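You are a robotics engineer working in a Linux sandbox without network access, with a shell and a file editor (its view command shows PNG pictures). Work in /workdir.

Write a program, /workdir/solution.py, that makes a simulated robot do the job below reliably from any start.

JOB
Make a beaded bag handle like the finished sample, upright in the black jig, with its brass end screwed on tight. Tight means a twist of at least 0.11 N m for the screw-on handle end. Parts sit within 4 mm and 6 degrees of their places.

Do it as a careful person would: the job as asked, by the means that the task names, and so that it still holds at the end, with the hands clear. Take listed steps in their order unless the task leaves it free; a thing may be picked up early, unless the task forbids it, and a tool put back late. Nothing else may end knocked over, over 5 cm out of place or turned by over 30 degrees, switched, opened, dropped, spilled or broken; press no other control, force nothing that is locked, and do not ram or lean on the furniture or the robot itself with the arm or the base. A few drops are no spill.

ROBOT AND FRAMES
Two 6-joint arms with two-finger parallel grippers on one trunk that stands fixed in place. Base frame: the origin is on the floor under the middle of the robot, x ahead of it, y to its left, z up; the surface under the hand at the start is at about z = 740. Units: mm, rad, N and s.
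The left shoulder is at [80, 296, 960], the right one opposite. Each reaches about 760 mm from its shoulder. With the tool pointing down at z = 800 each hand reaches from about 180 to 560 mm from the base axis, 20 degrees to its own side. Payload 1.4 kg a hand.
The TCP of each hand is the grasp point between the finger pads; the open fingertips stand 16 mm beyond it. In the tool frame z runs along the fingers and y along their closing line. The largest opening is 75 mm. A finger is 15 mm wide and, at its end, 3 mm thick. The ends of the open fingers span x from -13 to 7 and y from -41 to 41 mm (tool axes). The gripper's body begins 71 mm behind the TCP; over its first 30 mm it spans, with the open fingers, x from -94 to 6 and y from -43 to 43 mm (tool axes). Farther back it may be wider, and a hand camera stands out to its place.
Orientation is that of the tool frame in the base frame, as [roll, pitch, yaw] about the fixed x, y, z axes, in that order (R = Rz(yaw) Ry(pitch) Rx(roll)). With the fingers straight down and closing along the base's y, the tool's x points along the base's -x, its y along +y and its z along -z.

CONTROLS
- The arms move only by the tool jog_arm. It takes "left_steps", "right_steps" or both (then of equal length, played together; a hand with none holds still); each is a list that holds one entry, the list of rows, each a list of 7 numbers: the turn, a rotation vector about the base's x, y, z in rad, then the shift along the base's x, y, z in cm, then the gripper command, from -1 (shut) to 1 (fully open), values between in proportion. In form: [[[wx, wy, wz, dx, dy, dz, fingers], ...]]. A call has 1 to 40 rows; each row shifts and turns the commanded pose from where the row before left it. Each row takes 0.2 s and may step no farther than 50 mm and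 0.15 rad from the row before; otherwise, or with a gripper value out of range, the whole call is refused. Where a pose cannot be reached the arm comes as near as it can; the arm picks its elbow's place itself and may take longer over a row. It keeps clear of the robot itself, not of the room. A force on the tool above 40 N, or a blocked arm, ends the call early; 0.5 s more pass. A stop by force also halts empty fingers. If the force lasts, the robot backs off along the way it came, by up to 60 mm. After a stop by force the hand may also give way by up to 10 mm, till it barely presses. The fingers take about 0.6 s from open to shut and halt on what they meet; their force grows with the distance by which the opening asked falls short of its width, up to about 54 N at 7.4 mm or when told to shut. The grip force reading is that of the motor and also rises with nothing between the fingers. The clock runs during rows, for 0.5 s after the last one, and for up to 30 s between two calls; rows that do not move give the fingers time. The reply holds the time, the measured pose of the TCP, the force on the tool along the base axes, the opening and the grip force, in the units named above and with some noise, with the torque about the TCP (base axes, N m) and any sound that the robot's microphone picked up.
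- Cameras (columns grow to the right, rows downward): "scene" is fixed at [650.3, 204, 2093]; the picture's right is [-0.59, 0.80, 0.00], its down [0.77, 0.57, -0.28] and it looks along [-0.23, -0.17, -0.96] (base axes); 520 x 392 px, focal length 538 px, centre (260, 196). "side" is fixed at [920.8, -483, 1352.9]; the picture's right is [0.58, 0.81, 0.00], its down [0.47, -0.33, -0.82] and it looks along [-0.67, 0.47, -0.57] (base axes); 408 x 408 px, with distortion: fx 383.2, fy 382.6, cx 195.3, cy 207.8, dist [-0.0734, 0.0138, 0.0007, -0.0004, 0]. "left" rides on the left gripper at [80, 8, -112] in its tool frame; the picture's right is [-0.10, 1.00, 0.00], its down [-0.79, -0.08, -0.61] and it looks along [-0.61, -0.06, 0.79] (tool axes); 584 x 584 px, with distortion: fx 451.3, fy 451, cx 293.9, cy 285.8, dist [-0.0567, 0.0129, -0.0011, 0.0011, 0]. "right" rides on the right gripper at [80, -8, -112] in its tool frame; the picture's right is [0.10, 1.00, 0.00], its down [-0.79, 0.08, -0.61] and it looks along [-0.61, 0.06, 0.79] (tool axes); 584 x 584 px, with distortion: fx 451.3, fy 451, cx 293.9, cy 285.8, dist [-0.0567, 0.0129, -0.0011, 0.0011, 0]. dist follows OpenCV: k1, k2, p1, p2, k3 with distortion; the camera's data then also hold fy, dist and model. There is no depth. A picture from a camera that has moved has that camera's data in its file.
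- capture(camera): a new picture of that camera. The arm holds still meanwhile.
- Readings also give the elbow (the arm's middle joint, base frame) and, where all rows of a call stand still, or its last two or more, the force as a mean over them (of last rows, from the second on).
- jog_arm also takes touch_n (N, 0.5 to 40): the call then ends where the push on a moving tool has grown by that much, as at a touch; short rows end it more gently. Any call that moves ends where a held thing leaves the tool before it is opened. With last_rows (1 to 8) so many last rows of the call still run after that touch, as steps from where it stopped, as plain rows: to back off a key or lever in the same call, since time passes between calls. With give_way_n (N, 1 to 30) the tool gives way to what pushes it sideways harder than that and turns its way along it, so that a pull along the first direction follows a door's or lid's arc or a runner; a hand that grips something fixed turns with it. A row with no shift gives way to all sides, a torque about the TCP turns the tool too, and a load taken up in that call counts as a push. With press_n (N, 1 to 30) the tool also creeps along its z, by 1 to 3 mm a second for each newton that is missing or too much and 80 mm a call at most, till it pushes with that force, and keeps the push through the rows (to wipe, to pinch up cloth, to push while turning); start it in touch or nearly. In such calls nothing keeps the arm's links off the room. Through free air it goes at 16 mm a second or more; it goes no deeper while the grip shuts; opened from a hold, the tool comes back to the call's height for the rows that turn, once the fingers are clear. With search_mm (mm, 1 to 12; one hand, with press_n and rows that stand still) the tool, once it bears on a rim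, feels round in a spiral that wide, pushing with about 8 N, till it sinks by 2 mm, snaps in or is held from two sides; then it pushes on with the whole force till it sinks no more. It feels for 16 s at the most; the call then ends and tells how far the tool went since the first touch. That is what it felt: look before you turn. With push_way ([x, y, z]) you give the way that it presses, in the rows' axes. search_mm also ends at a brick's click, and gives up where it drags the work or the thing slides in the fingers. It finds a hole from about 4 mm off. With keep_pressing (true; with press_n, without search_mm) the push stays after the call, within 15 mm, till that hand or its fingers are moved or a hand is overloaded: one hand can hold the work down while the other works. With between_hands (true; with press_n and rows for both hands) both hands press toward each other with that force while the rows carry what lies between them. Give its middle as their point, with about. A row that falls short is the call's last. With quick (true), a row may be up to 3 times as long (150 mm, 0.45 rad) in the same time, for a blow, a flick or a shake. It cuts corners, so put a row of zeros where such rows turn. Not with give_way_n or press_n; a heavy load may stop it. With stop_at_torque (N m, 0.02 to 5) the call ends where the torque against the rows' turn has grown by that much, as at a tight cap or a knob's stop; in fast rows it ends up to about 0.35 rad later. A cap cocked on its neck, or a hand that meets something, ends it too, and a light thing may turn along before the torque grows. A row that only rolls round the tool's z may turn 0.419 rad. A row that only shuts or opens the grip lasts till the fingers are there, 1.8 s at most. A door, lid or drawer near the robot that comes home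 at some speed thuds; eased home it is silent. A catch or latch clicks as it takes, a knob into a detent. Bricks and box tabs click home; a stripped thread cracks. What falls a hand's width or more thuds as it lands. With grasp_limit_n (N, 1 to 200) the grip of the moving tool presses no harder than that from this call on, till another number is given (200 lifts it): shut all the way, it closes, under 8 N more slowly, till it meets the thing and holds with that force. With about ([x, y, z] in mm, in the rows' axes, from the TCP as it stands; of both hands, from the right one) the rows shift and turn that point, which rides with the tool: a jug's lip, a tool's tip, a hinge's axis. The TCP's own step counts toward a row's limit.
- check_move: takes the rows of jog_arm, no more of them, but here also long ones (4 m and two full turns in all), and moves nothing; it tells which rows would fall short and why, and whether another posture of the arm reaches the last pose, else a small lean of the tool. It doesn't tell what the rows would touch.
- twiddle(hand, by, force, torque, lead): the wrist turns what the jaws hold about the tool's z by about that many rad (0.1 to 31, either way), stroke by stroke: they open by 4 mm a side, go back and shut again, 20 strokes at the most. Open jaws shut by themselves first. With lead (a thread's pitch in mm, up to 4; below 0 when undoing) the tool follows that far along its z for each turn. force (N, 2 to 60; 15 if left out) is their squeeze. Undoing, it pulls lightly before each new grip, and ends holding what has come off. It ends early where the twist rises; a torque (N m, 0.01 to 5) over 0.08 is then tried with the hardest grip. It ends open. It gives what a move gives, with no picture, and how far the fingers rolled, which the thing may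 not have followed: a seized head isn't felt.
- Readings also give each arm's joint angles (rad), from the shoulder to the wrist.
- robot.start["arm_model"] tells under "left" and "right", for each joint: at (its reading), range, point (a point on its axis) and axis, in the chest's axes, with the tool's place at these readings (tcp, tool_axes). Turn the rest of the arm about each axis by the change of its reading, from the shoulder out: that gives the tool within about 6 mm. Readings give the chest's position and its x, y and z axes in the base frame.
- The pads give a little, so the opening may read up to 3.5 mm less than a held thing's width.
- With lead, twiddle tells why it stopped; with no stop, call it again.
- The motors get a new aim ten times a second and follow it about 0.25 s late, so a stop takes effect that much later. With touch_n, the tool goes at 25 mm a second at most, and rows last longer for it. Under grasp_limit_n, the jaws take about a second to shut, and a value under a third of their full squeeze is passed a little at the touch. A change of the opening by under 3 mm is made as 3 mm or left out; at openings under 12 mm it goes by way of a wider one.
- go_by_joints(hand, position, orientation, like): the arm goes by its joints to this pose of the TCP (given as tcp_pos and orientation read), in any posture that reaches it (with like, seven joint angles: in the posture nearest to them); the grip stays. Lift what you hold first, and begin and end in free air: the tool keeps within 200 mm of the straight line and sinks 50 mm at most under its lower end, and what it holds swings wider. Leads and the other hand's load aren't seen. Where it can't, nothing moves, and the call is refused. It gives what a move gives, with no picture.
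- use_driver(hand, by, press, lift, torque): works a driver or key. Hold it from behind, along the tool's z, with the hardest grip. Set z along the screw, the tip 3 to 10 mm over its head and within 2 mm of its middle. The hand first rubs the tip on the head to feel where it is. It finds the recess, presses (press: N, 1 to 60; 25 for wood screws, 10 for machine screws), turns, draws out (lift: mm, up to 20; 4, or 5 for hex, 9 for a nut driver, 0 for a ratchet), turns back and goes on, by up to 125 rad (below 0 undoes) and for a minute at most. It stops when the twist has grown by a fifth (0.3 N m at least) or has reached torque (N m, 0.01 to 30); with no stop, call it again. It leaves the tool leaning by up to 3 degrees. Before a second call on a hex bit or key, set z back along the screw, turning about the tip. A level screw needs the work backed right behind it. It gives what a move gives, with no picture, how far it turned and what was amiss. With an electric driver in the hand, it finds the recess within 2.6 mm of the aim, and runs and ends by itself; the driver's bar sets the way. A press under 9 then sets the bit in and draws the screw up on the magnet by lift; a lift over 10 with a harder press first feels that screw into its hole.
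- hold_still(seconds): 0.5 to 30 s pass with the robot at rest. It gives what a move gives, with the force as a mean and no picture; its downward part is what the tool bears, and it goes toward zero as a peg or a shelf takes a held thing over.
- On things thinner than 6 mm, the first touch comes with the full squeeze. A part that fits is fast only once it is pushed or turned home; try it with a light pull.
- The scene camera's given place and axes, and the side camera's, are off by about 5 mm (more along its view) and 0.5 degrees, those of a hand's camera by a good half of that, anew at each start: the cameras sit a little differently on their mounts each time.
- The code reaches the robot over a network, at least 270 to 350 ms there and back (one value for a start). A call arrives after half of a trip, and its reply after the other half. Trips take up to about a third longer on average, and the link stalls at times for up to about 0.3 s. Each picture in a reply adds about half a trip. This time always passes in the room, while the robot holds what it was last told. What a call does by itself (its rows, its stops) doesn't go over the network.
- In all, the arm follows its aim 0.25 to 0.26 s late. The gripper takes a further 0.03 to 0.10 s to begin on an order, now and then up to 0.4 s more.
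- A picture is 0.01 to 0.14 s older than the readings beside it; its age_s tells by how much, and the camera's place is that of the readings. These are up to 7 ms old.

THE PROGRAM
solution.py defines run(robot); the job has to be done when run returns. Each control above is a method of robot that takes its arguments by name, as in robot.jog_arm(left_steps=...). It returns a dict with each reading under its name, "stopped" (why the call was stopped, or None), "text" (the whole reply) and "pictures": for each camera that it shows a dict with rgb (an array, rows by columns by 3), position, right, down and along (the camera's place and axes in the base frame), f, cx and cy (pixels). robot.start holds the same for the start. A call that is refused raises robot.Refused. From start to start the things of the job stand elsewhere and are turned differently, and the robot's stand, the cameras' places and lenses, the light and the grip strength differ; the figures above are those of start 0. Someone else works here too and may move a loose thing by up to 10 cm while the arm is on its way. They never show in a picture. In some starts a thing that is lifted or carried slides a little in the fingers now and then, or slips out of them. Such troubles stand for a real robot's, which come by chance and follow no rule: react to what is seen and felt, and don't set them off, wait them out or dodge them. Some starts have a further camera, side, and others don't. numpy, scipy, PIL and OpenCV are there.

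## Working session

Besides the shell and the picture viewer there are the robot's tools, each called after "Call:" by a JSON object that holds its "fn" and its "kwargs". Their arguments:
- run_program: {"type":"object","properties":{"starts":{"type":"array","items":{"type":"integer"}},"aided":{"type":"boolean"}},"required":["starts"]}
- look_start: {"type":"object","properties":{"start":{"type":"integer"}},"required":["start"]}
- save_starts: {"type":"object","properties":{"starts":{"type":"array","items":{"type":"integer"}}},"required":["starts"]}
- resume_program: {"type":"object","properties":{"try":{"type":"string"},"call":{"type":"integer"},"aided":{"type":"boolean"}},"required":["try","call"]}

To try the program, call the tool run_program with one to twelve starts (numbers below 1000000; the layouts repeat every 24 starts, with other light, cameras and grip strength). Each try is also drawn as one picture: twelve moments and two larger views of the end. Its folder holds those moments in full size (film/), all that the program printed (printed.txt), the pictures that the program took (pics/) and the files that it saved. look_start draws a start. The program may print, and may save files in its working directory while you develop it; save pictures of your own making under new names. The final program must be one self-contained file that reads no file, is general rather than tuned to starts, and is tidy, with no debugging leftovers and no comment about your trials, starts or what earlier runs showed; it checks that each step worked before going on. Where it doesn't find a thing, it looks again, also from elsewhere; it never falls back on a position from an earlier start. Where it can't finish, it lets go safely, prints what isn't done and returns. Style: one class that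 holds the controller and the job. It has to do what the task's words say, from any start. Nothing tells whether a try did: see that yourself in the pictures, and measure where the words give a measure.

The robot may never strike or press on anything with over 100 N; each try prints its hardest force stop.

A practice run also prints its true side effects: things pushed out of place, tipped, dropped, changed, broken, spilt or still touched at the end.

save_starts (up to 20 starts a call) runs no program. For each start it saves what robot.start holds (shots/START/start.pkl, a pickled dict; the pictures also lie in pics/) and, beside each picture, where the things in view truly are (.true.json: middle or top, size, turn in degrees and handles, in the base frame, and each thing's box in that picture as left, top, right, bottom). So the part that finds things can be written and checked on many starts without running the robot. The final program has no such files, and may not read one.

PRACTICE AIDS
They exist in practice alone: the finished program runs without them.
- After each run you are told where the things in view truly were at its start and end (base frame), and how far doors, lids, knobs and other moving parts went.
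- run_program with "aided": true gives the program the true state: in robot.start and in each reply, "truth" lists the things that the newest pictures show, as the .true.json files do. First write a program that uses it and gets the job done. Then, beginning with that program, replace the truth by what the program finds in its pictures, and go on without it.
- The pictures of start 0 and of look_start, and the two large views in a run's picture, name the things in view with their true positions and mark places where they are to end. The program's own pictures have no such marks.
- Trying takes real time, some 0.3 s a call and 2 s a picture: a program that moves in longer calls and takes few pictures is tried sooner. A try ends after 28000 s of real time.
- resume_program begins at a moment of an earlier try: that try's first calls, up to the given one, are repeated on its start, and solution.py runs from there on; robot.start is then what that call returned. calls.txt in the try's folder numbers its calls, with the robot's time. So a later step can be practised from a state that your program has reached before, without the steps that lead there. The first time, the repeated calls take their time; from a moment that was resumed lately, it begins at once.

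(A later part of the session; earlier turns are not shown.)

```bash
cd /workdir; cat src/e_job.py; cat src/z_run.py
```

```text
    # ------------------------------------------------------------ handling parts

    def in_tool(self, name, point):
        """A point of a held thing, in the frame of its hand."""
        position, rot, _ = self.pose(name)
        base, axes, _ = self.hand_pose(self.things[name].hand)
        return (position + rot @ point - base) @ axes

    def rod_point(self, height):
        position, rot, _ = self.pose("rod")
        return position + height * rot[:, 2]

    def hover_pose(self, kind, grip, height):
        """The tool's pose when it holds a part upright, at a height over where it is to go in."""
        if kind == "rod":
            jig, upright, _ = self.pose("jig")
            foot, rot = jig + JIG_HEIGHT * UP, upright @ tool_axes(grip.pitch, grip.lean)
        else:
            foot = self.rod_point(ROD_LENGTH + (BEADS[kind].height / 2 if kind in BEADS else 0))
            rot = tool_axes(grip.pitch, self.radial(grip.hand, foot))
        return foot + height * UP + GRIPS[kind].hold - rot @ GRIPS[kind].pad, rot

    def grip_pose(self, name, grip):
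        """The tool's pose for a grip on a thing, with the fingertips just over what it lies on."""
        position, rot, _ = self.pose(name)
        way = GRIPS[kind_of(name)]
        axes = rot @ grip.twin @ tool_axes(grip.pitch, grip.lean)
        tcp = position + rot @ way.hold - axes @ way.pad
        ground = TABLE_Z
        if kind_of(name) in BEADS:
            ground = max(ground, position[2] + (self.things[name].shape[0].points @ rot[2]).min())
        tips = min((part.points @ axes[2]).min() for part in fingers(grip.width + CLEARANCE)) + tcp[2]
        return tcp + max(0.0, ground + 1.5 - tips) * UP, axes, ground

    def grips_on(self, name, more_pitches):
        """The grips on a thing that come from above, the easiest first."""
        kind, (position, rot, _) = kind_of(name), self.pose(name)
        way, grips = GRIPS[kind], []
        for hand, twin, pitch, lean in product(HANDS, way.twins, way.pitches + more_pitches, way.leans):
            lean *= -SIDE[hand]
            axes = rot @ twin @ tool_axes(pitch, lean)
            if axes[2, 2] < -0.5 and abs(axes[2, 1]) < (0.65 if kind == "rod" else 0.2):
                swerve = np.arccos(np.clip(axes[:, 1] @ level(self.radial(hand, position) + 90), -1, 1)) / DEG
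                cost = 0.25 * swerve + 100 * abs(axes[2, 1]) + abs(pitch - 50) - 0.1 * SIDE[hand] * position[1]
                width = np.ptp(SHAPES[kind][-1].points @ tool_axes(pitch, lean)[:, 1])
                grips.append(SimpleNamespace(hand=hand, twin=twin, pitch=pitch, lean=lean, width=width, cost=cost,
                                             tries=self.tries_at(hand, position, axes)))
        return sorted(grips, key=attrgetter("cost"))

    def choose_grip(self, name):
        """The least tried and easiest grip that is free and in reach; if possible one that `suits` the goal too."""
        for suits in (True, False):
            options = product(self.grips_on(name, () if suits else ODD_PITCHES), LEEWAYS)
            for grip, (slack, margin) in sorted(options, key=lambda option: (option[0].tries, -option[1][0])):
                tcp, grip.axes, ground = self.grip_pose(name, grip)
                poses = [(tcp + rise * UP, grip.axes) for rise in (0, 30, 65)]
                goals = [self.hover_pose(kind_of(name), grip, height) for height in (-20, 45) if suits]
                if (all(self.can_reach(grip.hand, *pose, slack) for pose in poses + goals)
                        and self.clear(grip.hand, poses, margin, ground, name, grip.width + CLEARANCE)):
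                    grip.suits = suits
                    return grip
        raise Setback(f"found no free grip on the {name}")

    def close_in(self, hand, position):
        """Makes up for what the arm has fallen short of a position, by short guarded moves."""
        for _ in range(4):
            now, axes, _ = self.hand_pose(hand)
            miss = position - now
            if abs(miss @ axes[:, 1]) < 1.2 and np.hypot(*miss[:2]) < 2.0 and -1.5 < miss[2] < 2.0:
                return
            require(np.linalg.norm(self.reading[hand + "_force"]) < 12, f"the {hand} hand met something")
            self.step(hand, 0.9 * miss, touch_n=12)
        require(np.linalg.norm(position - self.hand_pose(hand)[0]) < 4, f"the {hand} hand did not get to its place")

    def shut_on(self, hand, name, width):
        """Shuts the fingers, and tells by their opening whether they hold a thing of this width."""
        found = self.set_opening(hand, 0.0, grasp_limit_n=GRIPS[kind_of(name)].force)
        if max(1.5, width - 4.5) < found < width + 2.5:
            self.loosen(name, [1.0, 1.0, 1.0, 1.5, 1.5, 1.5], hand, GRIPS[kind_of(name)].hold)
            self.gripped[hand] = found
        return self.held(hand) == name

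    def fetch(self, kind):
        """Picks up a part, unless a hand still holds it. Returns the hand and the part's name."""
        for hand in HANDS:
            if self.held(hand):
                return hand, self.held(hand)
        name = self.find(kind)
        if kind == "rod":
            self.note_rest()
        grip = self.choose_grip(name)
        hand = grip.hand
        self.tried.append((hand, self.pose(name)[0], grip.axes))
        self.things[name].rot, grip.twin = self.things[name].rot @ grip.twin, np.eye(3)
        self.set_opening(hand, grip.width + CLEARANCE)
        position, rot, _ = self.grip_pose(name, grip)
        require(self.get_to(hand, position + 55 * UP, rot), f"found no way to the {name}")
        for height in (25, 11, 0):
            view = self.look(hand)
            if not self.track(view, name, FAINTLY):
                self.loosen(name, [4.0, 4.0, 3.0, 2.0, 2.0, 6.0], pivot=GRIPS[kind].hold)
                if not self.track(view, name, FAINTLY):
                    self.forget(name)
                    raise Setback(f"the {name} is not where it was")
            position, rot, _ = self.grip_pose(name, grip)
            self.go(hand, position + height * UP, rot, touch_n=15)
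        self.close_in(hand, position)
        if not self.shut_on(hand, name, grip.width):
            self.lose(name)
            raise Setback(f"the fingers did not get hold of the {name}")
        self.grips[hand] = grip
        self.step(hand, 14 * UP, pace=5.0)
        self.step(hand, 50 * UP)
        if not grip.suits:
            self.put_down(hand)
            raise Setback(f"the {name} had to be laid down anew")
        return hand, name

    def put_down(self, hand):
        """Lays what a hand holds on a free spot of the table, turned so that it is easy to take again."""
        name, grip = self.held(hand), self.grips[hand]
        heading = heading_of(grip.axes @ self.hand_pose(hand)[1].T @ self.pose(name)[1][:, 2])
        height = 1.0 - min((part.points @ grip.axes[2]).min() for part in self.hand_parts(hand))
        self.park(other(hand))
        for share, spot in product((1, 0.7, 0.4, 0), SPOTS):
            position, rot = spot + height * UP, yawed(share * wrap(70 - heading)) @ grip.axes
            if (self.can_reach(hand, position, rot, 0.06) and self.clear(hand, [(position, rot)], 25.0, TABLE_Z)
                    and self.travel(hand, position + 55 * UP, rot)):
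                self.go(hand, position + 15 * UP, rot, touch_n=15)
                self.go(hand, position, rot, pace=4.0, touch_n=12)
                self.let_go(hand, grip.width + CLEARANCE)
                self.step(hand, 60 * UP)
                self.lose(name)
                return
        raise Setback(f"found no place to put the {name} down")

    def still_held(self, hand):
        """Tells whether a hand still has its load, and forgets a load that is gone."""
        name = self.held(hand)
        if name and self.reading[hand + "_width"] < max(1.5, self.gripped[hand] - 5):
            self.forget(name)
        return self.held(hand) is not None

    def gauge(self, name, target, slide):
        """Looks at a held thing and its target with both cameras, allowing that it has slid in the fingers."""
        hand = self.things[name].hand
        for share in (slide, 2.5):
            require(self.still_held(hand), f"the {name} has slipped out of the fingers")
            turns = [10, 6, 4] if name == "rod" else [2, 4, 2]
            self.loosen(name, share * np.array([3.0, 0.8, 3.0, *turns]), hand, GRIPS[kind_of(name)].hold)
            if name in self.see(hand, name, *[target] * (target == "rod")):
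                self.see(other(hand), name, target)
                return
        raise Setback(f"lost sight of the {name}")

    def take_post(self, hand, target, place, number=0):
        """Takes a camera to where it watches the other hand at the jig or the rod; the jig has a second such post."""
        if target == "jig":
            posts = [(distance, 42, -SIDE[hand] * heading)
                     for heading in (52, 78)[number:] for distance in (250, 290, 330, 370)]
        else:
            posts = [(distance, pitch, -SIDE[hand] * 54, 40) for distance in (350, 390) for pitch in (52, 46)]
        if self.opening[hand] < OPEN:
            self.set_opening(hand, OPEN)
        return self.watch(hand, place + 10 * UP, posts)

    def set_in(self, name, target, mouth, goal, depth):
        """Carries a held thing over its target, lines up its point `mouth` and lowers it by `depth` past the goal.

        `goal` gives the place for that point and the turn that the thing still needs."""
        hand = self.things[name].hand
        require(self.still_held(hand), f"the {name} has slipped out of the fingers")
        self.take_post(other(hand), target, goal()[0])
        hover = self.hover_pose(kind_of(name), self.grips[hand], 38)
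        require(self.get_to(hand, *hover), f"found no way to carry the {name}")

        def miss():
            position, rot, _ = self.pose(name)
            return goal()[0] - position - rot @ mouth

        for attempt in range(12):
            if attempt <= (target == "jig"):
                require(self.take_post(other(hand), target, goal()[0], attempt), "found no place to watch from")
            self.gauge(name, target, 0.3 if attempt else 1.0)
            height, spin = 7 if attempt else 20, goal()[1]
            shift = miss() + height * UP
            if attempt > 1:
                if np.hypot(*shift[:2]) < 0.4 + 0.1 * attempt and abs(shift[2]) < 4:
                    break
                shift, spin = shift * [0.9, 0.9, abs(shift[2]) > 3], beyond(spin, 3 * DEG)
            point, axes = self.in_tool(name, mouth), self.hand_pose(hand)[1]
            for share in (1, 0.7, 0.4, 0):
                turned = turn(share * spin) @ axes
                if self.can_reach(hand, goal()[0] + height * UP - turned @ point, turned):
                    break
            self.step(hand, shift, share * beyond(spin, 1.2 * DEG), point)
        else:
            raise Setback(f"could not line up the {name}")
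        for push in range(4):
            self.step(hand, miss() * [push > 0, push > 0, 1] - (depth + 1.5) * UP, pace=4.0, touch_n=14)
            self.gauge(name, target, 0.3)
            require(np.hypot(*miss()[:2]) < 4.0, f"the {name} went past its place")
            if miss()[2] > 0.7 * depth:
                return
            require(np.linalg.norm(self.reading[hand + "_force"]) < 10, f"the {name} does not go in")
        raise Setback(f"the {name} does not go in")

    def let_go(self, hand, opening):
        """Opens the fingers; what they held stays in the room."""
        if self.held(hand):
            self.loosen(self.held(hand), [1.5, 1.5, 1.0, 1.0, 1.0, 3.0])
        self.set_opening(hand, opening)

    def back_off(self, hand):
        """Takes an empty hand level away from the rod, or any hand up from where it is low."""
        position, axes, _ = self.hand_pose(hand)
        by_rod = "jig" in self.things and np.hypot(*(position - self.pose("jig")[0])[:2]) < 45
        if by_rod and not self.held(hand):
            self.step(hand, 15 * UP - 60 * level(heading_of(axes[:, 1]) - 90))
        elif by_rod or position[2] < FREE_Z + 40:
            self.step(hand, max(30, FREE_Z + 50 - position[2]) * UP)

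    # ------------------------------------------------------------ the steps of the job

    def install(self, kind, put_in):
        """Fetches a part and puts it in. Returns the hand, drawn back, once the part has left it in any way."""
        hand, name = self.fetch(kind)
        try:
            put_in(hand, name)
        except Setback as setback:
            if self.still_held(hand):
                raise
            self.report(setback)
        self.let_go(hand, self.grips[hand].width + CLEARANCE + 2)
        self.back_off(hand)
        if name in self.things:
            self.forget(name)
        return hand

    def shows_at(self, hand, name, position, rot, spread):
        """Whether a part sits at a pose on the jig or the rod, as the other hand sees it, or this one from any side."""
        self.put(name, SHAPES[kind_of(name)], position, rot, spread, pivot=20 * UP * (name == "rod"))
        target = position + 80 * UP * (name == "rod")
        for camera, swerve in ((other(hand), None), (hand, 0), (hand, 35), (hand, -35)):
            heading = self.radial(hand, target) + (swerve or 0)
            if swerve is None or self.watch(hand, target, [(280, pitch, heading) for pitch in (40, 50)]):
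                view = self.look(camera)
                if self.track(view, name, 0.45) and (name == "rod" or self.has_its_colour(view, name)):
                    return True
        self.lose(name)
        return False

    def rod_seat(self):
        position, rot, _ = self.pose("jig")
        return position + (JIG_HEIGHT - SLOT_DEPTH) * UP, rot

    def lower_rod(self, hand, name):
        """Sets the rod's tab into the slot and lets it sink to the bottom, gripping anew where it sticks."""
        def goal():
            seat, rot = self.rod_seat()
            return seat + SLOT_DEPTH * UP, rotvec(rot @ self.pose(name)[1].T)

        self.set_in(name, "jig", np.zeros(3), goal, 12)
        for _ in range(3):
            self.step(hand, (self.rod_seat()[0] - self.pose(name)[0]) * UP, pace=4.0, touch_n=12)
            self.let_go(hand, 16.0)
            self.loosen(name, [1.0, 1.0, 6.0, 2.0, 2.0, 3.0], pivot=20 * UP)
            require(name in self.see(other(hand), "jig", name), "lost sight of the rod")
            if self.pose(name)[0][2] < self.rod_seat()[0][2] + 2.0:
                return
            require(self.shut_on(hand, name, self.grips[hand].width), "the fingers did not get hold of the rod")
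        raise Setback("the rod does not go down into the jig")

    def stand_rod(self):
        """Stands the rod in the jig, tab down, and looks whether it is there."""
        hand = self.install("rod", self.lower_rod)
        spread = [0.6, 0.6, 0.8, 1.2, 1.2, 2.0]
        require(self.shows_at(hand, "rod", *self.rod_seat(), spread), "the rod is not in the jig")
        self.fixed.add("rod")
        self.see(hand, "rod")

    def stack_top(self):
        return ROD_SHOULDER + sum(BEADS[kind].height for kind in self.stack)

    def onto_rod(self, name, mouth, depth):
        """Lowers a held part, whose hole opens at its point `mouth`, by a depth over the rod's tip."""
        def goal():
            return self.rod_point(ROD_LENGTH), np.cross(self.pose(name)[1][:, 2], self.pose("rod")[1][:, 2])

        self.loosen("rod", [0.3, 0.3, 0.3, 0.7, 0.7, 0.5], pivot=20 * UP)
        self.set_in(name, "rod", mouth, goal, depth)

    def thread_bead(self, kind):
        """Threads a bead of a kind on the rod, and looks whether it lies on top of the others."""
        half = BEADS[kind].height / 2
        seat = self.stack_top() + half

        def slide_down(hand, name):
            self.onto_rod(name, -half * UP, 10)
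            self.step(hand, self.rod_point(max(seat + 2, ROD_LENGTH - 82)) - self.pose(name)[0], pace=12.0)

        hand, name = self.install(kind, slide_down), f"{kind} bead on the rod"
        pose = self.rod_point(seat), self.pose("rod")[1]
        require(self.shows_at(hand, name, *pose, [1.2, 1.2, 1.5, 1.5, 1.5, 1.0]), f"there is no {name}")
        del self.things[name]
        self.obstacles.setdefault("stack", []).extend(placed(SHAPES[kind], *pose))
        self.stack.append(kind)

    def set_end_on(self):
        """Sets the brass end on the rod's tip, and looks whether it stays there."""
        hand = self.install("end", lambda hand, name: self.onto_rod(name, np.zeros(3), 5.5))
        pose = self.rod_point(ROD_LENGTH - 6), yawed(heading_of(self.last_seen["end"][1][:, 0]))
        require(self.shows_at(hand, "end", *pose, [1.5, 1.5, 1.5, 2.0, 2.0, 8.0]), "the brass end is not on the rod")
        self.fixed.add("end")

    def grip_tab(self, hand, highest):
        """Turns the open hand about the brass end, at most to a heading, and grips its tab, flat or by the edges."""
        way, (position, rot, _) = GRIPS["end"], self.pose("end")
        heading = highest - (highest - heading_of(rot[:, 0])) % 90
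        axes = tool_axes(32, heading)
        if np.linalg.norm(self.hand_pose(hand)[0] - position - way.hold) > 25:
            self.set_opening(hand, AJAR)
            require(self.travel(hand, position + way.hold + 45 * UP - axes @ way.pad, axes), "found no way to the tab")
            self.see(hand, "end")
        self.go(hand, self.pose("end")[0] + way.hold, axes, way.pad, turn_pace=0.14)
        if not self.see(hand, "end") | self.see(other(hand), "end"):
            self.loosen("end", [4.0, 4.0, 3.0, 3.0, 3.0, 20.0])
            if not self.see(hand, "end") | self.see(other(hand), "end"):
                self.lose("end")
                raise Setback("the brass end is no longer on the rod")
        position, rot, _ = self.pose("end")
        self.close_in(hand, position + way.hold - axes @ way.pad)
        width = np.ptp(END[1].points @ np.round(axes[:, 1] @ rot))
        require(self.shut_on(hand, "end", width), "the fingers did not get hold of the tab")

    def turn_end(self, hand, degrees, **options):
        """Turns the brass end clockwise, pressing lightly. Returns why it stopped early, and the twist after it."""
        axis = self.in_tool("end", np.zeros(3))
        halt = self.step(hand, -degrees / 90 * UP, -degrees * DEG * UP, axis, turn_pace=0.1, **options)
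        return halt, self.reading[hand + "_torque"][2]

    def screw_on_end(self):
        """Screws the brass end on by quarter turns about the rod, and returns the twist that it took at last."""
        if "end" not in self.fixed:
            self.set_end_on()
        hand, free, tip = "right", [], self.rod_point(ROD_LENGTH)
        lowest = self.radial(hand, tip) - 44
        require(self.take_post(other(hand), "rod", tip), "found no place to watch from")
        for _ in range(60):
            self.grip_tab(hand, lowest + 96)
            heading = heading_of(self.hand_pose(hand)[1][:, 1]) - 90
            halt, twist = self.turn_end(hand, max(heading - lowest, 10), stop_at_torque=TIGHT)
            idle = np.median(free) if free else 0.05
            for _ in range(3 if halt else 0):
                twist = self.turn_end(hand, 4)[1]
                if twist - idle > TIGHT:
                    break
            self.let_go(hand, AJAR)
            gap = self.pose("end")[0][2] - self.rod_point(self.stack_top())[2]
            if twist - idle > TIGHT and gap < 3.0:
                self.back_off(hand)
                return twist - idle
            free += [twist] * (not halt)
        raise Setback("the brass end does not get tight")

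    # ------------------------------------------------------------ the whole job

    def recover(self, keep_load):
        """Takes both hands into free air. They open, and keep or lay down a part that they carry."""
        for hand in HANDS:
            if not self.still_held(hand) or self.held(hand) in self.fixed:
                self.let_go(hand, max(self.opening[hand], AJAR))
            self.back_off(hand)
        for hand in HANDS:
            if self.held(hand) and not keep_load:
                self.put_down(hand)

    @staticmethod
    def report(setback):
        print(f"Setback: {setback}.")

    def persist(self, step, *arguments):
        """Tries a step until it works, a few times at most; now and then it begins anew with empty hands."""
        for failures in range(TRIES):
            try:
                if failures:
                    self.recover(keep_load=failures % 4 != 0)
                return step(*arguments)
            except Setback as setback:
                if failures + 1 == TRIES:
                    raise
                self.report(setback)

    def inspect(self, order):
        """Looks whether the handle in the jig is like the sample."""
        for hand in HANDS:
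            self.park(hand)
        require(any(self.read_handle(self.rod_point(130), 25, (340, 380, 420), 40, swerve)[1] == order
                    for swerve in (0, 25, -25)), "the handle does not look like the sample")

    def clear_away(self):
        """Leaves both hands empty and clear of the work."""
        self.recover(keep_load=False)
        for hand in HANDS:
            self.park(hand)

    def make(self):
        """Does the job step by step, prints how far it got, and clears away."""
        to_do = ["standing the rod in the jig", "threading the beads", "screwing the end on tight", "the last check"]
        try:
            self.persist(self.get_bearings, cycle((0, 30, -30)))
            order = self.persist(self.read_sample)
            for side in SIDE.values():
                self.persist(self.look_over, np.array([500, 230 * side, TABLE_Z]), 400)
            self.persist(self.stand_rod)
            del to_do[0]
            for kind in order:
                self.persist(self.thread_bead, kind)
            del to_do[0]
            twist = self.persist(self.screw_on_end)
            del to_do[0]
            self.persist(self.inspect, order)
            print(f"Done: {', '.join(order)}, and the brass end tight with {twist:.2f} N m.")
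        except Exception as trouble:
            print(f"Not done: {', '.join(to_do)} ({trouble}).")
        try:
            self.persist(self.clear_away)
        except Setback as setback:
            print(f"Not done: clearing away ({setback}).")


def run(robot):
    HandleMaker(robot).make()
```

```bash
cd /workdir; cat src/d_find.py; cat src/a_geometry_colours.py
```

```text
    # ------------------------------------------------------------ finding things

    def loose(self, kind=None):
        """The names of the things, of one kind or of all, that lie about on the table."""
        return [name for name, thing in self.things.items()
                if not thing.hand and name not in self.fixed and kind in (None, kind_of(name))]

    def forget(self, name):
        self.last_seen[kind_of(name)] = self.pose(name)[:2]
        self.fixed.discard(name)
        del self.things[name]

    def lose(self, name):
        """Forgets a part, and allows that it now lies anywhere and in any way."""
        self.fallen.add(kind_of(name))
        self.forget(name)

    def in_view(self, view, name):
        """The share of a thing's outline that a view shows."""
        position, rot, _ = self.pose(name)
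        whole = sum(len(outline(view, position + part.points @ rot.T)[0]) for part in self.things[name].shape)
        return len(self.contour(view, name, self.screens(view, name))[0]) / max(whole, 1)

    def balance(self, view):
        """Works out a view's colours, with the bare wood of the table as their measure."""
        if view.tints is None:
            places = plane(12, TABLE_Z).reshape(-1, 3)
            light = sample(view.light, project(view, places[None]))[0][self.unhidden(view, places, self.screens(view))]
            warmth = light[:, 0] / (light[:, 2] + 1e-3)
            if (warmth > 1.5).sum() > 40:
                self.table_light[view.hand] = np.median(light[warmth >= np.median(warmth[warmth > 1.5])], 0)
            view.tints = tint((view.light / self.table_light[view.hand] + 1e-3) ** (1 / 2.2))

    def has_its_colour(self, view, name):
        """Whether a thing, as far as a view shows it, has the colour of its kind."""
        self.balance(view)
        position, rot, _ = self.pose(name)
        inside = [0.3 * part.centre + 0.7 * part.points[np.linspace(0, len(part.points) - 1, 40, dtype=int)]
                  for part in self.things[name].shape[:2]]
        inside = np.concatenate(inside) @ rot.T + position
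        inside = inside[self.unhidden(view, inside, self.screens(view, name))]
        if len(inside) < MIN_POINTS:
            return True
        return likeness(sample(view.tints, project(view, inside[None])))[colour_of(kind_of(name))].mean() > 0.15

    def try_guess(self, view, name, way):
        """What the estimate would be with a thing that seems to lie so in a view, and how much speaks for that."""
        kind = kind_of(name)
        self.put(name, SHAPES[kind], way.position, way.rot, way.spread, pivot=way.pivot)
        twist = self.aim(view)
        carried, ray = twist[:3] + np.cross(twist[3:].T, way.patch).T, way.patch - view.position
        link = np.eye(len(self.state))
        link[self.blocks[name, "pose"]][:3] += carried - np.outer(ray / ray[2], carried[2])
        before, score = (self.state, self.cov), 0.0
        self.cov = link @ self.cov @ link.T
        share = self.in_view(view, name) > 0.5 and self.track(view, name, CLEARLY[kind])
        if share and self.has_its_colour(view, name):
            score = share + (hole_depth(view, kind, *self.pose(name)[:2]) if kind in BEADS else 0)
        outcome = SimpleNamespace(score=score, thing=self.things.pop(name), state=self.state, cov=self.cov)
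        self.state, self.cov = before
        self.aim(view)
        return outcome

    def adopt(self, name, outcome):
        self.things[name], self.state, self.cov = outcome.thing, outcome.state, outcome.cov

    def discover(self, view, kind, guesses, least=0.0):
        """Enters the things of a kind that a view shows for the first time, each by the best of its guesses."""
        names = [f"{kind} bead {number}" for number in range(1, 30)] if kind in BEADS else [kind]
        for ways in guesses:
            name = next((name for name in names if name not in self.things), None)
            if name and self.unhidden(view, ways[0].patch[None], self.screens(view))[0]:
                best = max((self.try_guess(view, name, way) for way in ways), key=attrgetter("score"))
                if best.score > least:
                    self.adopt(name, best)
                    self.aim(view)

    def note_rest(self):
        """Keeps the hands off the rod's rest, whose place the rod tells until it has fallen."""
        position, rot, _ = self.pose("rod")
        if "rod" not in self.fallen:
            self.obstacles["rest"] = placed(REST, np.r_[position[:2], ROD_REST_Z], tool_axes(0, heading_of(rot[:, 2])))

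    def look_at(self, place, distance, swerve):
        """A view of the table about a place, taken with the hand of that side, or None."""
        hand = HANDS[int(place[1] < 0)]
        if self.opening[hand] < OPEN:
            self.set_opening(hand, OPEN)
        heading = self.radial(hand, place) + swerve
        choices = [(distance * share, pitch, heading, 32) for share in (1, 0.85) for pitch in range(90, 45, -8)]
        choices.sort(key=lambda choice: -choice[0] * np.sin((choice[1] - 32) * DEG))
        if self.watch(hand, place, choices) or (self.park(other(hand)) and self.watch(hand, place, choices)):
            return self.look(hand)
        return None

    def look_over(self, place, distance, swerve=0, sought=None):
        """Looks at the table about a place, forgets the loose things that have left their places and enters new ones.

        Returns the names of those that it has found where they were."""
        view, seen = self.look_at(place, distance, swerve), set()
        if view is None:
            return seen
        for name in self.loose():
            if within_sight(view, self.pose(name)[0]) and self.in_view(view, name) > 0.55:
                share = self.track(view, name, FAINTLY)
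                if not share:
                    self.forget(name)
                elif share > CLEARLY[kind_of(name)] and self.has_its_colour(view, name):
                    seen.add(name)
        self.balance(view)
        for kind in sorted(SHAPES, key=lambda kind: (kind == "white", colour_of(kind) == "brass")):
            if kind not in self.things and (kind in BEADS or kind not in self.fallen):
                self.discover(view, kind, usual_guesses(view, kind))
            if kind == "rod" and kind in self.loose():
                self.note_rest()
        if sought in self.fallen and not self.loose(sought):
            self.discover(view, sought, fallen_guesses(view, sought), SURELY)
        return seen

    def look_place(self, name):
        position, rot, _ = self.pose(name)
        return position + rot @ GRIPS[kind_of(name)].hold / 2

    def orient(self, name):
        """Lets close views from several sides vote on how a fallen part lies, and forgets it if too few show it."""
        kind, votes, views = kind_of(name), 0.0, 0
        for swerve in (25, -25, 60, -60):
            view = self.look_at(self.look_place(name), 290, swerve)
            if view is not None:
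                position, rot, _ = self.pose(name)
                ways = ways_to_lie(kind, position + PATCH_AT[kind] * rot[:, 2], heading_of(rot[:, 2]))
                outcomes = [self.try_guess(view, name, way) for way in ways]
                votes, views = votes + np.array([outcome.score for outcome in outcomes]), views + 1
                self.adopt(name, outcomes[votes.argmax()])
        if np.max(votes) < 0.4 * views:
            self.forget(name)

    def confirm(self, name):
        """Looks closely at a loose thing from two sides, and forgets it unless it is there."""
        kind, spread, sightings = kind_of(name), [3.0, 3.0, 2.0, 1.0, 1.0, 3.0], 0
        if kind in self.fallen:
            self.orient(name)
            spread = [4.0] * 6
        if name in self.things:
            self.loosen(name, spread, pivot=GRIPS[kind].hold)
        for swerve in (25, -25, 0, 45):
            if name in self.things and sightings < 2:
                sightings += name in self.look_over(self.look_place(name), 290, swerve)
        if name in self.things and not sightings:
            self.forget(name)
        return name in self.things

    def find(self, kind):
        """Returns the name of a loose thing of a kind, for which it searches the table as far as need be."""
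        near = self.last_seen[kind][0] if kind in self.last_seen else WORK_SPOT
        for swerve in (0, 30, -30):
            for patch in sorted(PATCHES, key=lambda place: np.linalg.norm(place - near)):
                if not self.loose(kind):
                    self.look_over(patch, 400, swerve, kind)
                for name in self.loose(kind):
                    if name in self.things and self.confirm(name):
                        return name
            self.fallen.add(kind)
        raise Setback(f"found no {kind} part")

    def spot_jig(self, view):
        """Enters the jig if a view shows it, for which it tries several errors of the wrist, as these tilt the view."""
        outcomes = []
        self.balance(view)
        for tilt in (-5, 5, 0):
            self.value(view.hand, "offset")[WRIST] = ARM_ERRORS["offset"][0][WRIST] + tilt * DEG
            self.aim(view)
            for way in chain(*usual_guesses(view, "jig")):
                outcomes.append(self.try_guess(view, "jig", way))
                outcomes[-1].score -= 0.01 * abs(tilt)
        if any(outcome.score > 0 for outcome in outcomes):
            self.adopt("jig", max(outcomes, key=attrgetter("score")))

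    def get_bearings(self, swerves):
        """Finds the jig, and learns the arms' errors by looking at it from several sides."""
        self.start_afresh()
        for hand in HANDS:
            self.track_fingers(make_view(hand, self.robot.start["pictures"][hand]), hand)
            self.park(hand)
        swerve = next(swerves)
        for patch in sorted(PATCHES, key=lambda place: np.linalg.norm(place - WORK_SPOT)):
            view = None if "jig" in self.things else self.look_at(patch, 400, swerve)
            if view is not None:
                self.spot_jig(view)
        require("jig" in self.things, "found no jig")
        for hand in HANDS:
            self.park(other(hand))
            seen = 0
            for distance, pitch, heading in ((350, 66, 25), (240, 42, -5), (250, 50, 75), (380, 50, 45)):
                if self.watch(hand, self.pose("jig")[0] + 20 * UP, [(distance, pitch, -SIDE[hand] * heading)]):
                    seen += len(self.see(hand, "jig"))
            require(seen >= 2, f"the {hand} camera does not make out the jig")
        self.fixed.add("jig")

    def read_handle(self, place, radius, distances, pitch, swerve):
        """Looks for a finished handle about a place: the foot of its beads and their kinds, or twice None."""
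        hand = HANDS[int(place[1] < 0)]
        heading = self.radial(hand, place) + swerve
        if not self.watch(hand, place, [(distance, pitch, heading, 30) for distance in distances]):
            return None, None
        view = self.look(hand)
        self.balance(view)
        feet = plane(2.5, TABLE_Z + JIG_HEIGHT - SLOT_DEPTH + ROD_SHOULDER).reshape(-1, 3)
        feet = feet[np.linalg.norm((feet - place)[:, :2], axis=1) < radius]
        for height in (0, STACK[-1] / 2, STACK[-1] + END_COLLAR):
            feet = feet[self.unhidden(view, feet + height * UP, self.screens(view)[:2])] if len(feet) else feet
        return read_column(view, feet) if len(feet) else (None, None)

    def read_sample(self):
        """Finds the sample and returns its beads from the bottom up, as two views agree on them."""
        for place in OUTLOOKS:
            foot, order = self.read_handle(place, 200, (450, 500), 55, 0)
            readings = [order]
            for swerve in (0, 25, -25) if order else ():
                closer, order = self.read_handle(foot + 95 * UP, 50, (340, 380, 420), 40, swerve)
                if order and order in readings:
                    self.obstacles["sample"] = placed(SAMPLE, np.r_[closer[:2], TABLE_Z], np.eye(3))
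                    return order
                readings.append(order)
        raise Setback("could not read the sample")
# ---------------------------------------------------------------- colours

# Red, green and blue as the cameras show them, relative to the table top.
COLOURS = {
    "brown": (0.63, 0.52, 0.50), "teal": (0.26, 1.05, 1.45), "white": (1.14, 1.35, 1.82), "pink": (1.05, 0.56, 1.20),
    "orange": (1.14, 0.77, 0.44), "yellow": (1.28, 1.37, 0.56), "blue": (0.29, 0.66, 1.54), "brass": (0.84, 0.70, 0.34),
    "black": (0.30, 0.38, 0.53), "wood": (1.0, 1.0, 1.0), "shadow": (0.68, 0.65, 0.62), "board": (0.62, 0.81, 1.10),
}
# How far along its own z each thing has the middle of its patch of colour.
PATCH_AT = {"jig": 18.0, "rod": 15.0, "end": 20.0, **dict.fromkeys(BEADS, 0.0)}
EIGHTH_TURNS = [yawed(angle) for angle in (0, 45, -45, 90)]


def tint(colour):
    """The shares of red, green and blue, and a trace of the brightness."""
    total = np.sum(colour, -1, keepdims=True)
    return np.concatenate([colour / total, 0.1 * np.log(total / 3)], -1).astype("f")


def likeness(tints):
    """For each known colour, how much tints are like it: 1 where it is near and the nearest, falling off to 0."""
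    distances = {name: np.linalg.norm(tints - tint(np.array(colour)), axis=-1) for name, colour in COLOURS.items()}
    nearest = np.minimum(np.min(list(distances.values()), 0), 0.1)
    return {name: np.exp(-((distance - nearest) / 0.03) ** 2) for name, distance in distances.items()}


def colour_of(kind):
    return {"jig": "black", "rod": "brass", "end": "brass"}.get(kind, kind)


def plane(cell, z, farthest=900):
    """A grid of places over the table."""
    return np.stack(np.meshgrid(np.arange(220, farthest, cell), np.arange(-560, 560, cell), z), -1)[:, :, 0]


def within_sight(view, points):
    return in_frame(view, project(view, points)) & (np.linalg.norm(points - view.position, axis=-1) < SIGHT)


def blobs(view, colour, radius, z, on_board=False):
    """The places at a height, and in reach, where a patch of a colour and radius stands out; the clearest first.

    On the board, which looks white in the sun, a white bead is told by its dark hole."""
    def blurred(image, cells):
        return cv2.GaussianBlur(image, (0, 0), cells)

    places = plane(radius / 5, z, REACH)
    tints = sample(view.tints, project(view, places))
    like = likeness(tints)
    own = like[colour] * in_frame(view, project(view, places))
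    score = blurred(own, 3) - blurred(own, 10)
    if on_board and colour == "white":
        score = 15 * (blurred(tints[..., 3], 2.0) - blurred(tints[..., 3], 0.7)) * (blurred(own, 2.5) > 0.4)
    score *= blurred(like["board"] + like["white"], 12) >= 0.3 * on_board
    peaks = (score == cv2.dilate(score, np.ones((15, 15)))) & (score > 0.28) & within_sight(view, places)
    return places[peaks][np.argsort(-score[peaks])[:5]]


def steel_stripes(view, z):
    """The brass patches at a height from which a thin grey stripe leads away, each with the stripe's heading."""
    headings = np.arange(0, 360, 1.0)
    along, across = (np.array([level(heading + angle) for heading in headings])[:, None] for angle in (0, 90))
    for root in blobs(view, "brass", 12, z):
        line = root + along * np.arange(30, 190, 4.0)[:, None]
        blue = [sample(view.tints[..., 2], project(view, line + offset * across)) for offset in (-8, 8, -2, 0, 2)]
        stripe = np.max(blue[2:], 0) - np.max(blue[:2], 0) > 0.025
        share = (stripe & in_frame(view, project(view, line))).mean(1)
        if share.max() > 0.35:
            yield root, headings[share.argmax()]


def hole_depth(view, kind, position, rot):
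    """How well a dark spot shows where a bead in this pose turns its hole to a view; below 0 where it is missing."""
    facing = rot[:, 2] @ unit(view.position - position)
    rings = np.array([circle(radius, np.sign(facing) * BEADS[kind].height / 2) for radius in (1.8, 5.2)])
    inner, outer = np.median(sample(view.light, project(view, position + rings @ rot.T)).sum(2) + 1e-3, axis=1)
    return max(abs(facing) - 0.15, 0) * (min(np.log(outer / inner), 1.5) - 0.5)


def guess(kind, patch, rot, spread):
    """A thing's pose and its spread, for these axes and the place of its patch of colour."""
    pivot = PATCH_AT[kind] * UP
    return SimpleNamespace(position=patch - rot @ pivot, rot=rot, spread=spread, pivot=pivot, patch=patch)


def usual_guesses(view, kind):
    """For each patch of its colour, the ways in which a thing may stand there."""
    if kind == "jig":
        return [[guess(kind, patch, rot, [12, 12, 0.1, 0.05, 0.05, 18]) for rot in EIGHTH_TURNS]
                for patch in blobs(view, "black", 55, TABLE_Z + PATCH_AT[kind])]
    if kind == "rod":
        return [[guess(kind, patch, tool_axes(0, heading) @ yawed(ROD_ROLL), [0.7, 3, 4, 2, 0.7, 4])]
                for patch, heading in steel_stripes(view, ROD_REST_Z)]
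    if kind == "end":
        return [[guess(kind, patch, rot, [4, 4, 0.3, 0.3, 0.3, 15]) for rot in EIGHTH_TURNS]
                for patch in blobs(view, "brass", 12, TABLE_Z + PATCH_AT[kind])]
    radius, half = BEADS[kind].radius, BEADS[kind].height / 2
    rise = half * (kind == "white")
    return [[guess(kind, patch - rise * UP, np.eye(3), [3, 3, 2, 0.5, 0.5, 1])]
            for patch in blobs(view, kind, radius, BOARD_Z + half + rise, on_board=True)]


def ways_to_lie(kind, patch, rod_heading=0.0):
    """The guesses for a part that has fallen, from the place of its patch of colour."""
    if kind == "rod":
        return [guess(kind, patch, tool_axes(0, rod_heading) @ yawed(roll), [7, 7, 7, 3, 3, 12])
                for roll in range(0, 180, 30)]
    standing, slopes = (EIGHTH_TURNS, [(15, 360)]) if kind == "end" else ([np.eye(3)], [(0, 180), (28, 360)])
    lying = [tool_axes(slope, heading) for slope, span in slopes for heading in range(0, span, 30)]
    return [guess(kind, patch, rot, [4, 4, 4, tilt, tilt, 15])
            for rots, tilt in ((standing, 0.5), (lying, 10)) for rot in rots]


def fallen_guesses(view, kind):
    """For each patch of its colour, the ways in which a part may lie there after a fall."""
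    if kind == "rod":
        return [ways_to_lie(kind, *stripe) for stripe in steel_stripes(view, TABLE_Z + 16)]
    radius, z = (14, TABLE_Z + 10) if kind == "end" else (BEADS[kind].radius, TABLE_Z + 16)
    return [ways_to_lie(kind, patch) for patch in blobs(view, colour_of(kind), radius, z)]


def read_column(view, feet):
    """Finds a finished handle over one of these places: that place and its beads from the bottom up, or twice None."""
    toward = unit((view.position - feet) * [1, 1, 0])[:, None]
    front = feet[:, None] + 9 * toward + np.arange(0.5, STACK[-1] + END_COLLAR)[:, None] * UP
    like = likeness(view.tints)
    middle, left, right = (project(view, front[:, ::6] + offset * np.cross(toward, UP)) for offset in (0, 22, -22))
    contrast = np.max([sample(like[kind], middle) - sample(like[kind], left) - sample(like[kind], right)
                       for kind in BEADS], 0).mean(1)
    feet, front = (values[contrast > 0.7 * contrast.max()] for values in (feet, front))
    sums = {colour: np.pad(sample(like[colour], project(view, front)).T.cumsum(0), ((1, 0), (0, 0))) for colour in like}
    kinds, heights = list(BEADS), [int(BEADS[kind].height) for kind in BEADS]
    best, last = np.full((STACK[-1] + 1, len(feet)), -np.inf), np.zeros((STACK[-1] + 1, len(feet)), int)
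    best[0] = 0
    for top in range(1, len(best)):
        scores = [best[top - height] + sums[kind][top] - sums[kind][top - height] if top >= height else best[top]
                  for kind, height in zip(kinds, heights)]
        best[top], last[top] = np.max(scores, 0), np.argmax(scores, 0)
    brass = sums["brass"]
    totals = [(best[top] + brass[top + int(END_COLLAR)] - brass[top]) / (top + END_COLLAR) for top in STACK]
    index, foot = np.unravel_index(np.argmax(totals), np.shape(totals))
    if totals[index][foot] < 0.65 or contrast.max() < 0.4:
        return None, None
    top, order = STACK[index], []
    while top:
        order.insert(0, kinds[last[top, foot]])
        top -= heights[last[top, foot]]
    return feet[foot], order
```

```bash
cd /workdir; cat q6.py; echo -----; cat x18.py; echo -----; cat x13.py; echo ----; cat off.py | head -50; cat ed.py
```

```text
exec(open('off.py').read())
s=fresh(0); s.put('jig',JIG,[550,0,740.],np.eye(3),[1]*6); s.fixed.add('jig')
for h in HANDS: s.joints[h]=s.joints_for(h,np.array([330.0,300.0*SIDE[h],1000.0]),tool_axes(70,0))
for kind,slope,z,rolls in (('rod',2,749,(0,)),('end',15,752.3,(0,90)),('teal',0,752,(0,))):
  if kind!='rod': s.put('rod',ROD,[550,0,752.],np.eye(3),[1]*6)
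  for xy in ((560,-180),(450,-230),(720,-150),(400,-80),(500,250)):
    o=''; t0=time.time()
    for heading in range(25,360,45):
        for roll in rolls:
            R=tool_axes(slope if not roll else 2,heading)@yawed(roll); s.put(kind,SHAPES[kind],np.r_[xy,z if not roll else 749.5]-R[:,2]*(100 if kind=='rod' else 0)*[1,1,0]+(kind=='rod')*0.8*UP,R,[1]*6)
            try: g=s.choose_grip(kind); o+=' %s%d/%d%s'%(g.hand[0],g.pitch,g.lean,'' if g.suits else '?')
            except Setback: o+=' X'
        o+=' |'
    print(kind,xy,o,'%.0fs'%(time.time()-t0),flush=True); del s.things[kind]
-----
class Faulty(Dev):
    fault=None
    def follow(s,hand,path,**o):
        if s.fault in ('drop_lift','drop_carry') and s.held(hand) and len(path)>4:
            s.count+=1
            if s.count==(2 if s.fault=='drop_lift' else 3):
                k=int(s.rnd.integers(1,max(2,len(path)*2//3))); s.fault=None
                super().follow(hand,path[:k+1],**o); s.say('INJECT drop',s.held(hand),s.hand_pose(hand)[0])
                w=s.reading[hand+'_width']; s.set_opening(hand,w+8); s.set_opening(hand,0.0)
                return super().follow(hand,[s.joints[hand]]+path[k+1:],**o)
        return super().follow(hand,path,**o)
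    def shut_on(s,hand,name,width):
        if s.fault=='slide':
            s.fault=None; g=GRIPS[kind_of(name)]; s.loosen(name,[1]*6,hand); R=s.hand_pose(hand)[1]
            spin=R[:,1]*s.rnd.choice([-1,1])*10*DEG; shift=3*UP+2*s.rnd.choice([-1,1])*np.cross(R[:,1],UP)
            s.say('INJECT slide',name,shift,spin/DEG); s.step(hand,shift,spin,g.pad)
        return super().shut_on(hand,name,width)
    def choose_grip(s,name):
        if s.fault=='moved':
            s.fault=None; d=level(s.rnd.uniform(0,360))*s.rnd.choice([8,20,45,90]); s.things[name].position=s.things[name].position+d; s.say('INJECT moved',name,d)
        return super().choose_grip(name)
    def grip_tab(s,hand,highest):
        s.strokes+=1
        if s.strokes>3: s.back_off(hand); raise KeyboardInterrupt
        return super().grip_tab(hand,highest)
def experiment(s):
    s.__class__=Faulty; s.strokes=0
    s.rnd=rnd=np.random.default_rng(int(abs(s.robot.start['left_tcp_pos'][0]*10+s.robot.start['right_tcp_pos'][1]*1000)))
    s.get_bearings()
    for side in SIDE.values(): s.look_over(np.array([500, 230 * side, TABLE_Z]), 400)
    s.obstacles['sample']=placed(SAMPLE,np.array([810,-130,TABLE_Z]),np.eye(3))
    k=str(rnd.choice(['brown','teal','white','pink']))
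    for kind,can in (('rod',1),('end',1)):
        s.fault=str(rnd.choice(['drop_lift','drop_carry','slide','moved'],p=[.35,.65,0,0])) if can else None; s.count=0; f=s.fault; n=s.robot.n
        s.say('STEP',kind,f)
        try:
            s.persist(s.stand_rod) if kind=='rod' else s.persist(s.screw_on_end) if kind=='end' else s.persist(s.thread_bead,kind)
            r='ok'
        except KeyboardInterrupt: r='ok'
        except Setback as e: r='FAILED'
        print(kind,f,r,s.robot.n-n); s.say('RESULT',kind,f,r,s.robot.n-n); s.snap('after')
        if r!='ok':
            s.persist(s.clear_away)
            if kind=='rod': return
    s.persist(s.clear_away)
-----
def experiment(s):
    s.make()
----
import pickle,types,time,glob
src=''.join(open(f).read() for f in sorted(glob.glob('/workdir/src/[a-y]_*.py')))
exec(src)
np.set_printoptions(precision=2,suppress=True,linewidth=170)
def fresh(i=0):
    st=pickle.load(open(f'/workdir/shots/{i}/start.pkl','rb'))
    return HandleMaker(types.SimpleNamespace(start=st))
exec(open('/workdir/dev.py').read())
import shutil
def replay(run,out='/workdir/runs/off'):
    L=load_log(run)
    shutil.rmtree(out,ignore_errors=True); os.makedirs(out)
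    s=Dev(types.SimpleNamespace(start=L[0][2],n=0,last_truth=None)); s.out=out
    for h in HANDS: s.track_fingers(make_view(h,L[0][2]['pictures'][h]),h)
    def gen():
        for i,(n,k,r) in enumerate(L):
            s.robot.n=i
            if 'truth' in r: s.robot.last_truth=r['truth']
            if n=='capture' and k['camera'] in HANDS:
                v=make_view(k['camera'],r['pictures'][k['camera']]); s.aim(v); yield i,v
            elif i and n!='capture': s.take_reading(r); yield i,None
    return s,gen()
def sub(f,a,b,n=1):
    f='/workdir/'+f; s=open(f).read(); assert s.count(a)==n,(f,a,s.count(a)); open(f,'w').write(s.replace(a,b))
def swap(f,a,b,new):
    f='/workdir/'+f; s=open(f).read(); i=s.index(a); j=s.index(b,i+1); open(f,'w').write(s[:i]+new+s[j:])
```

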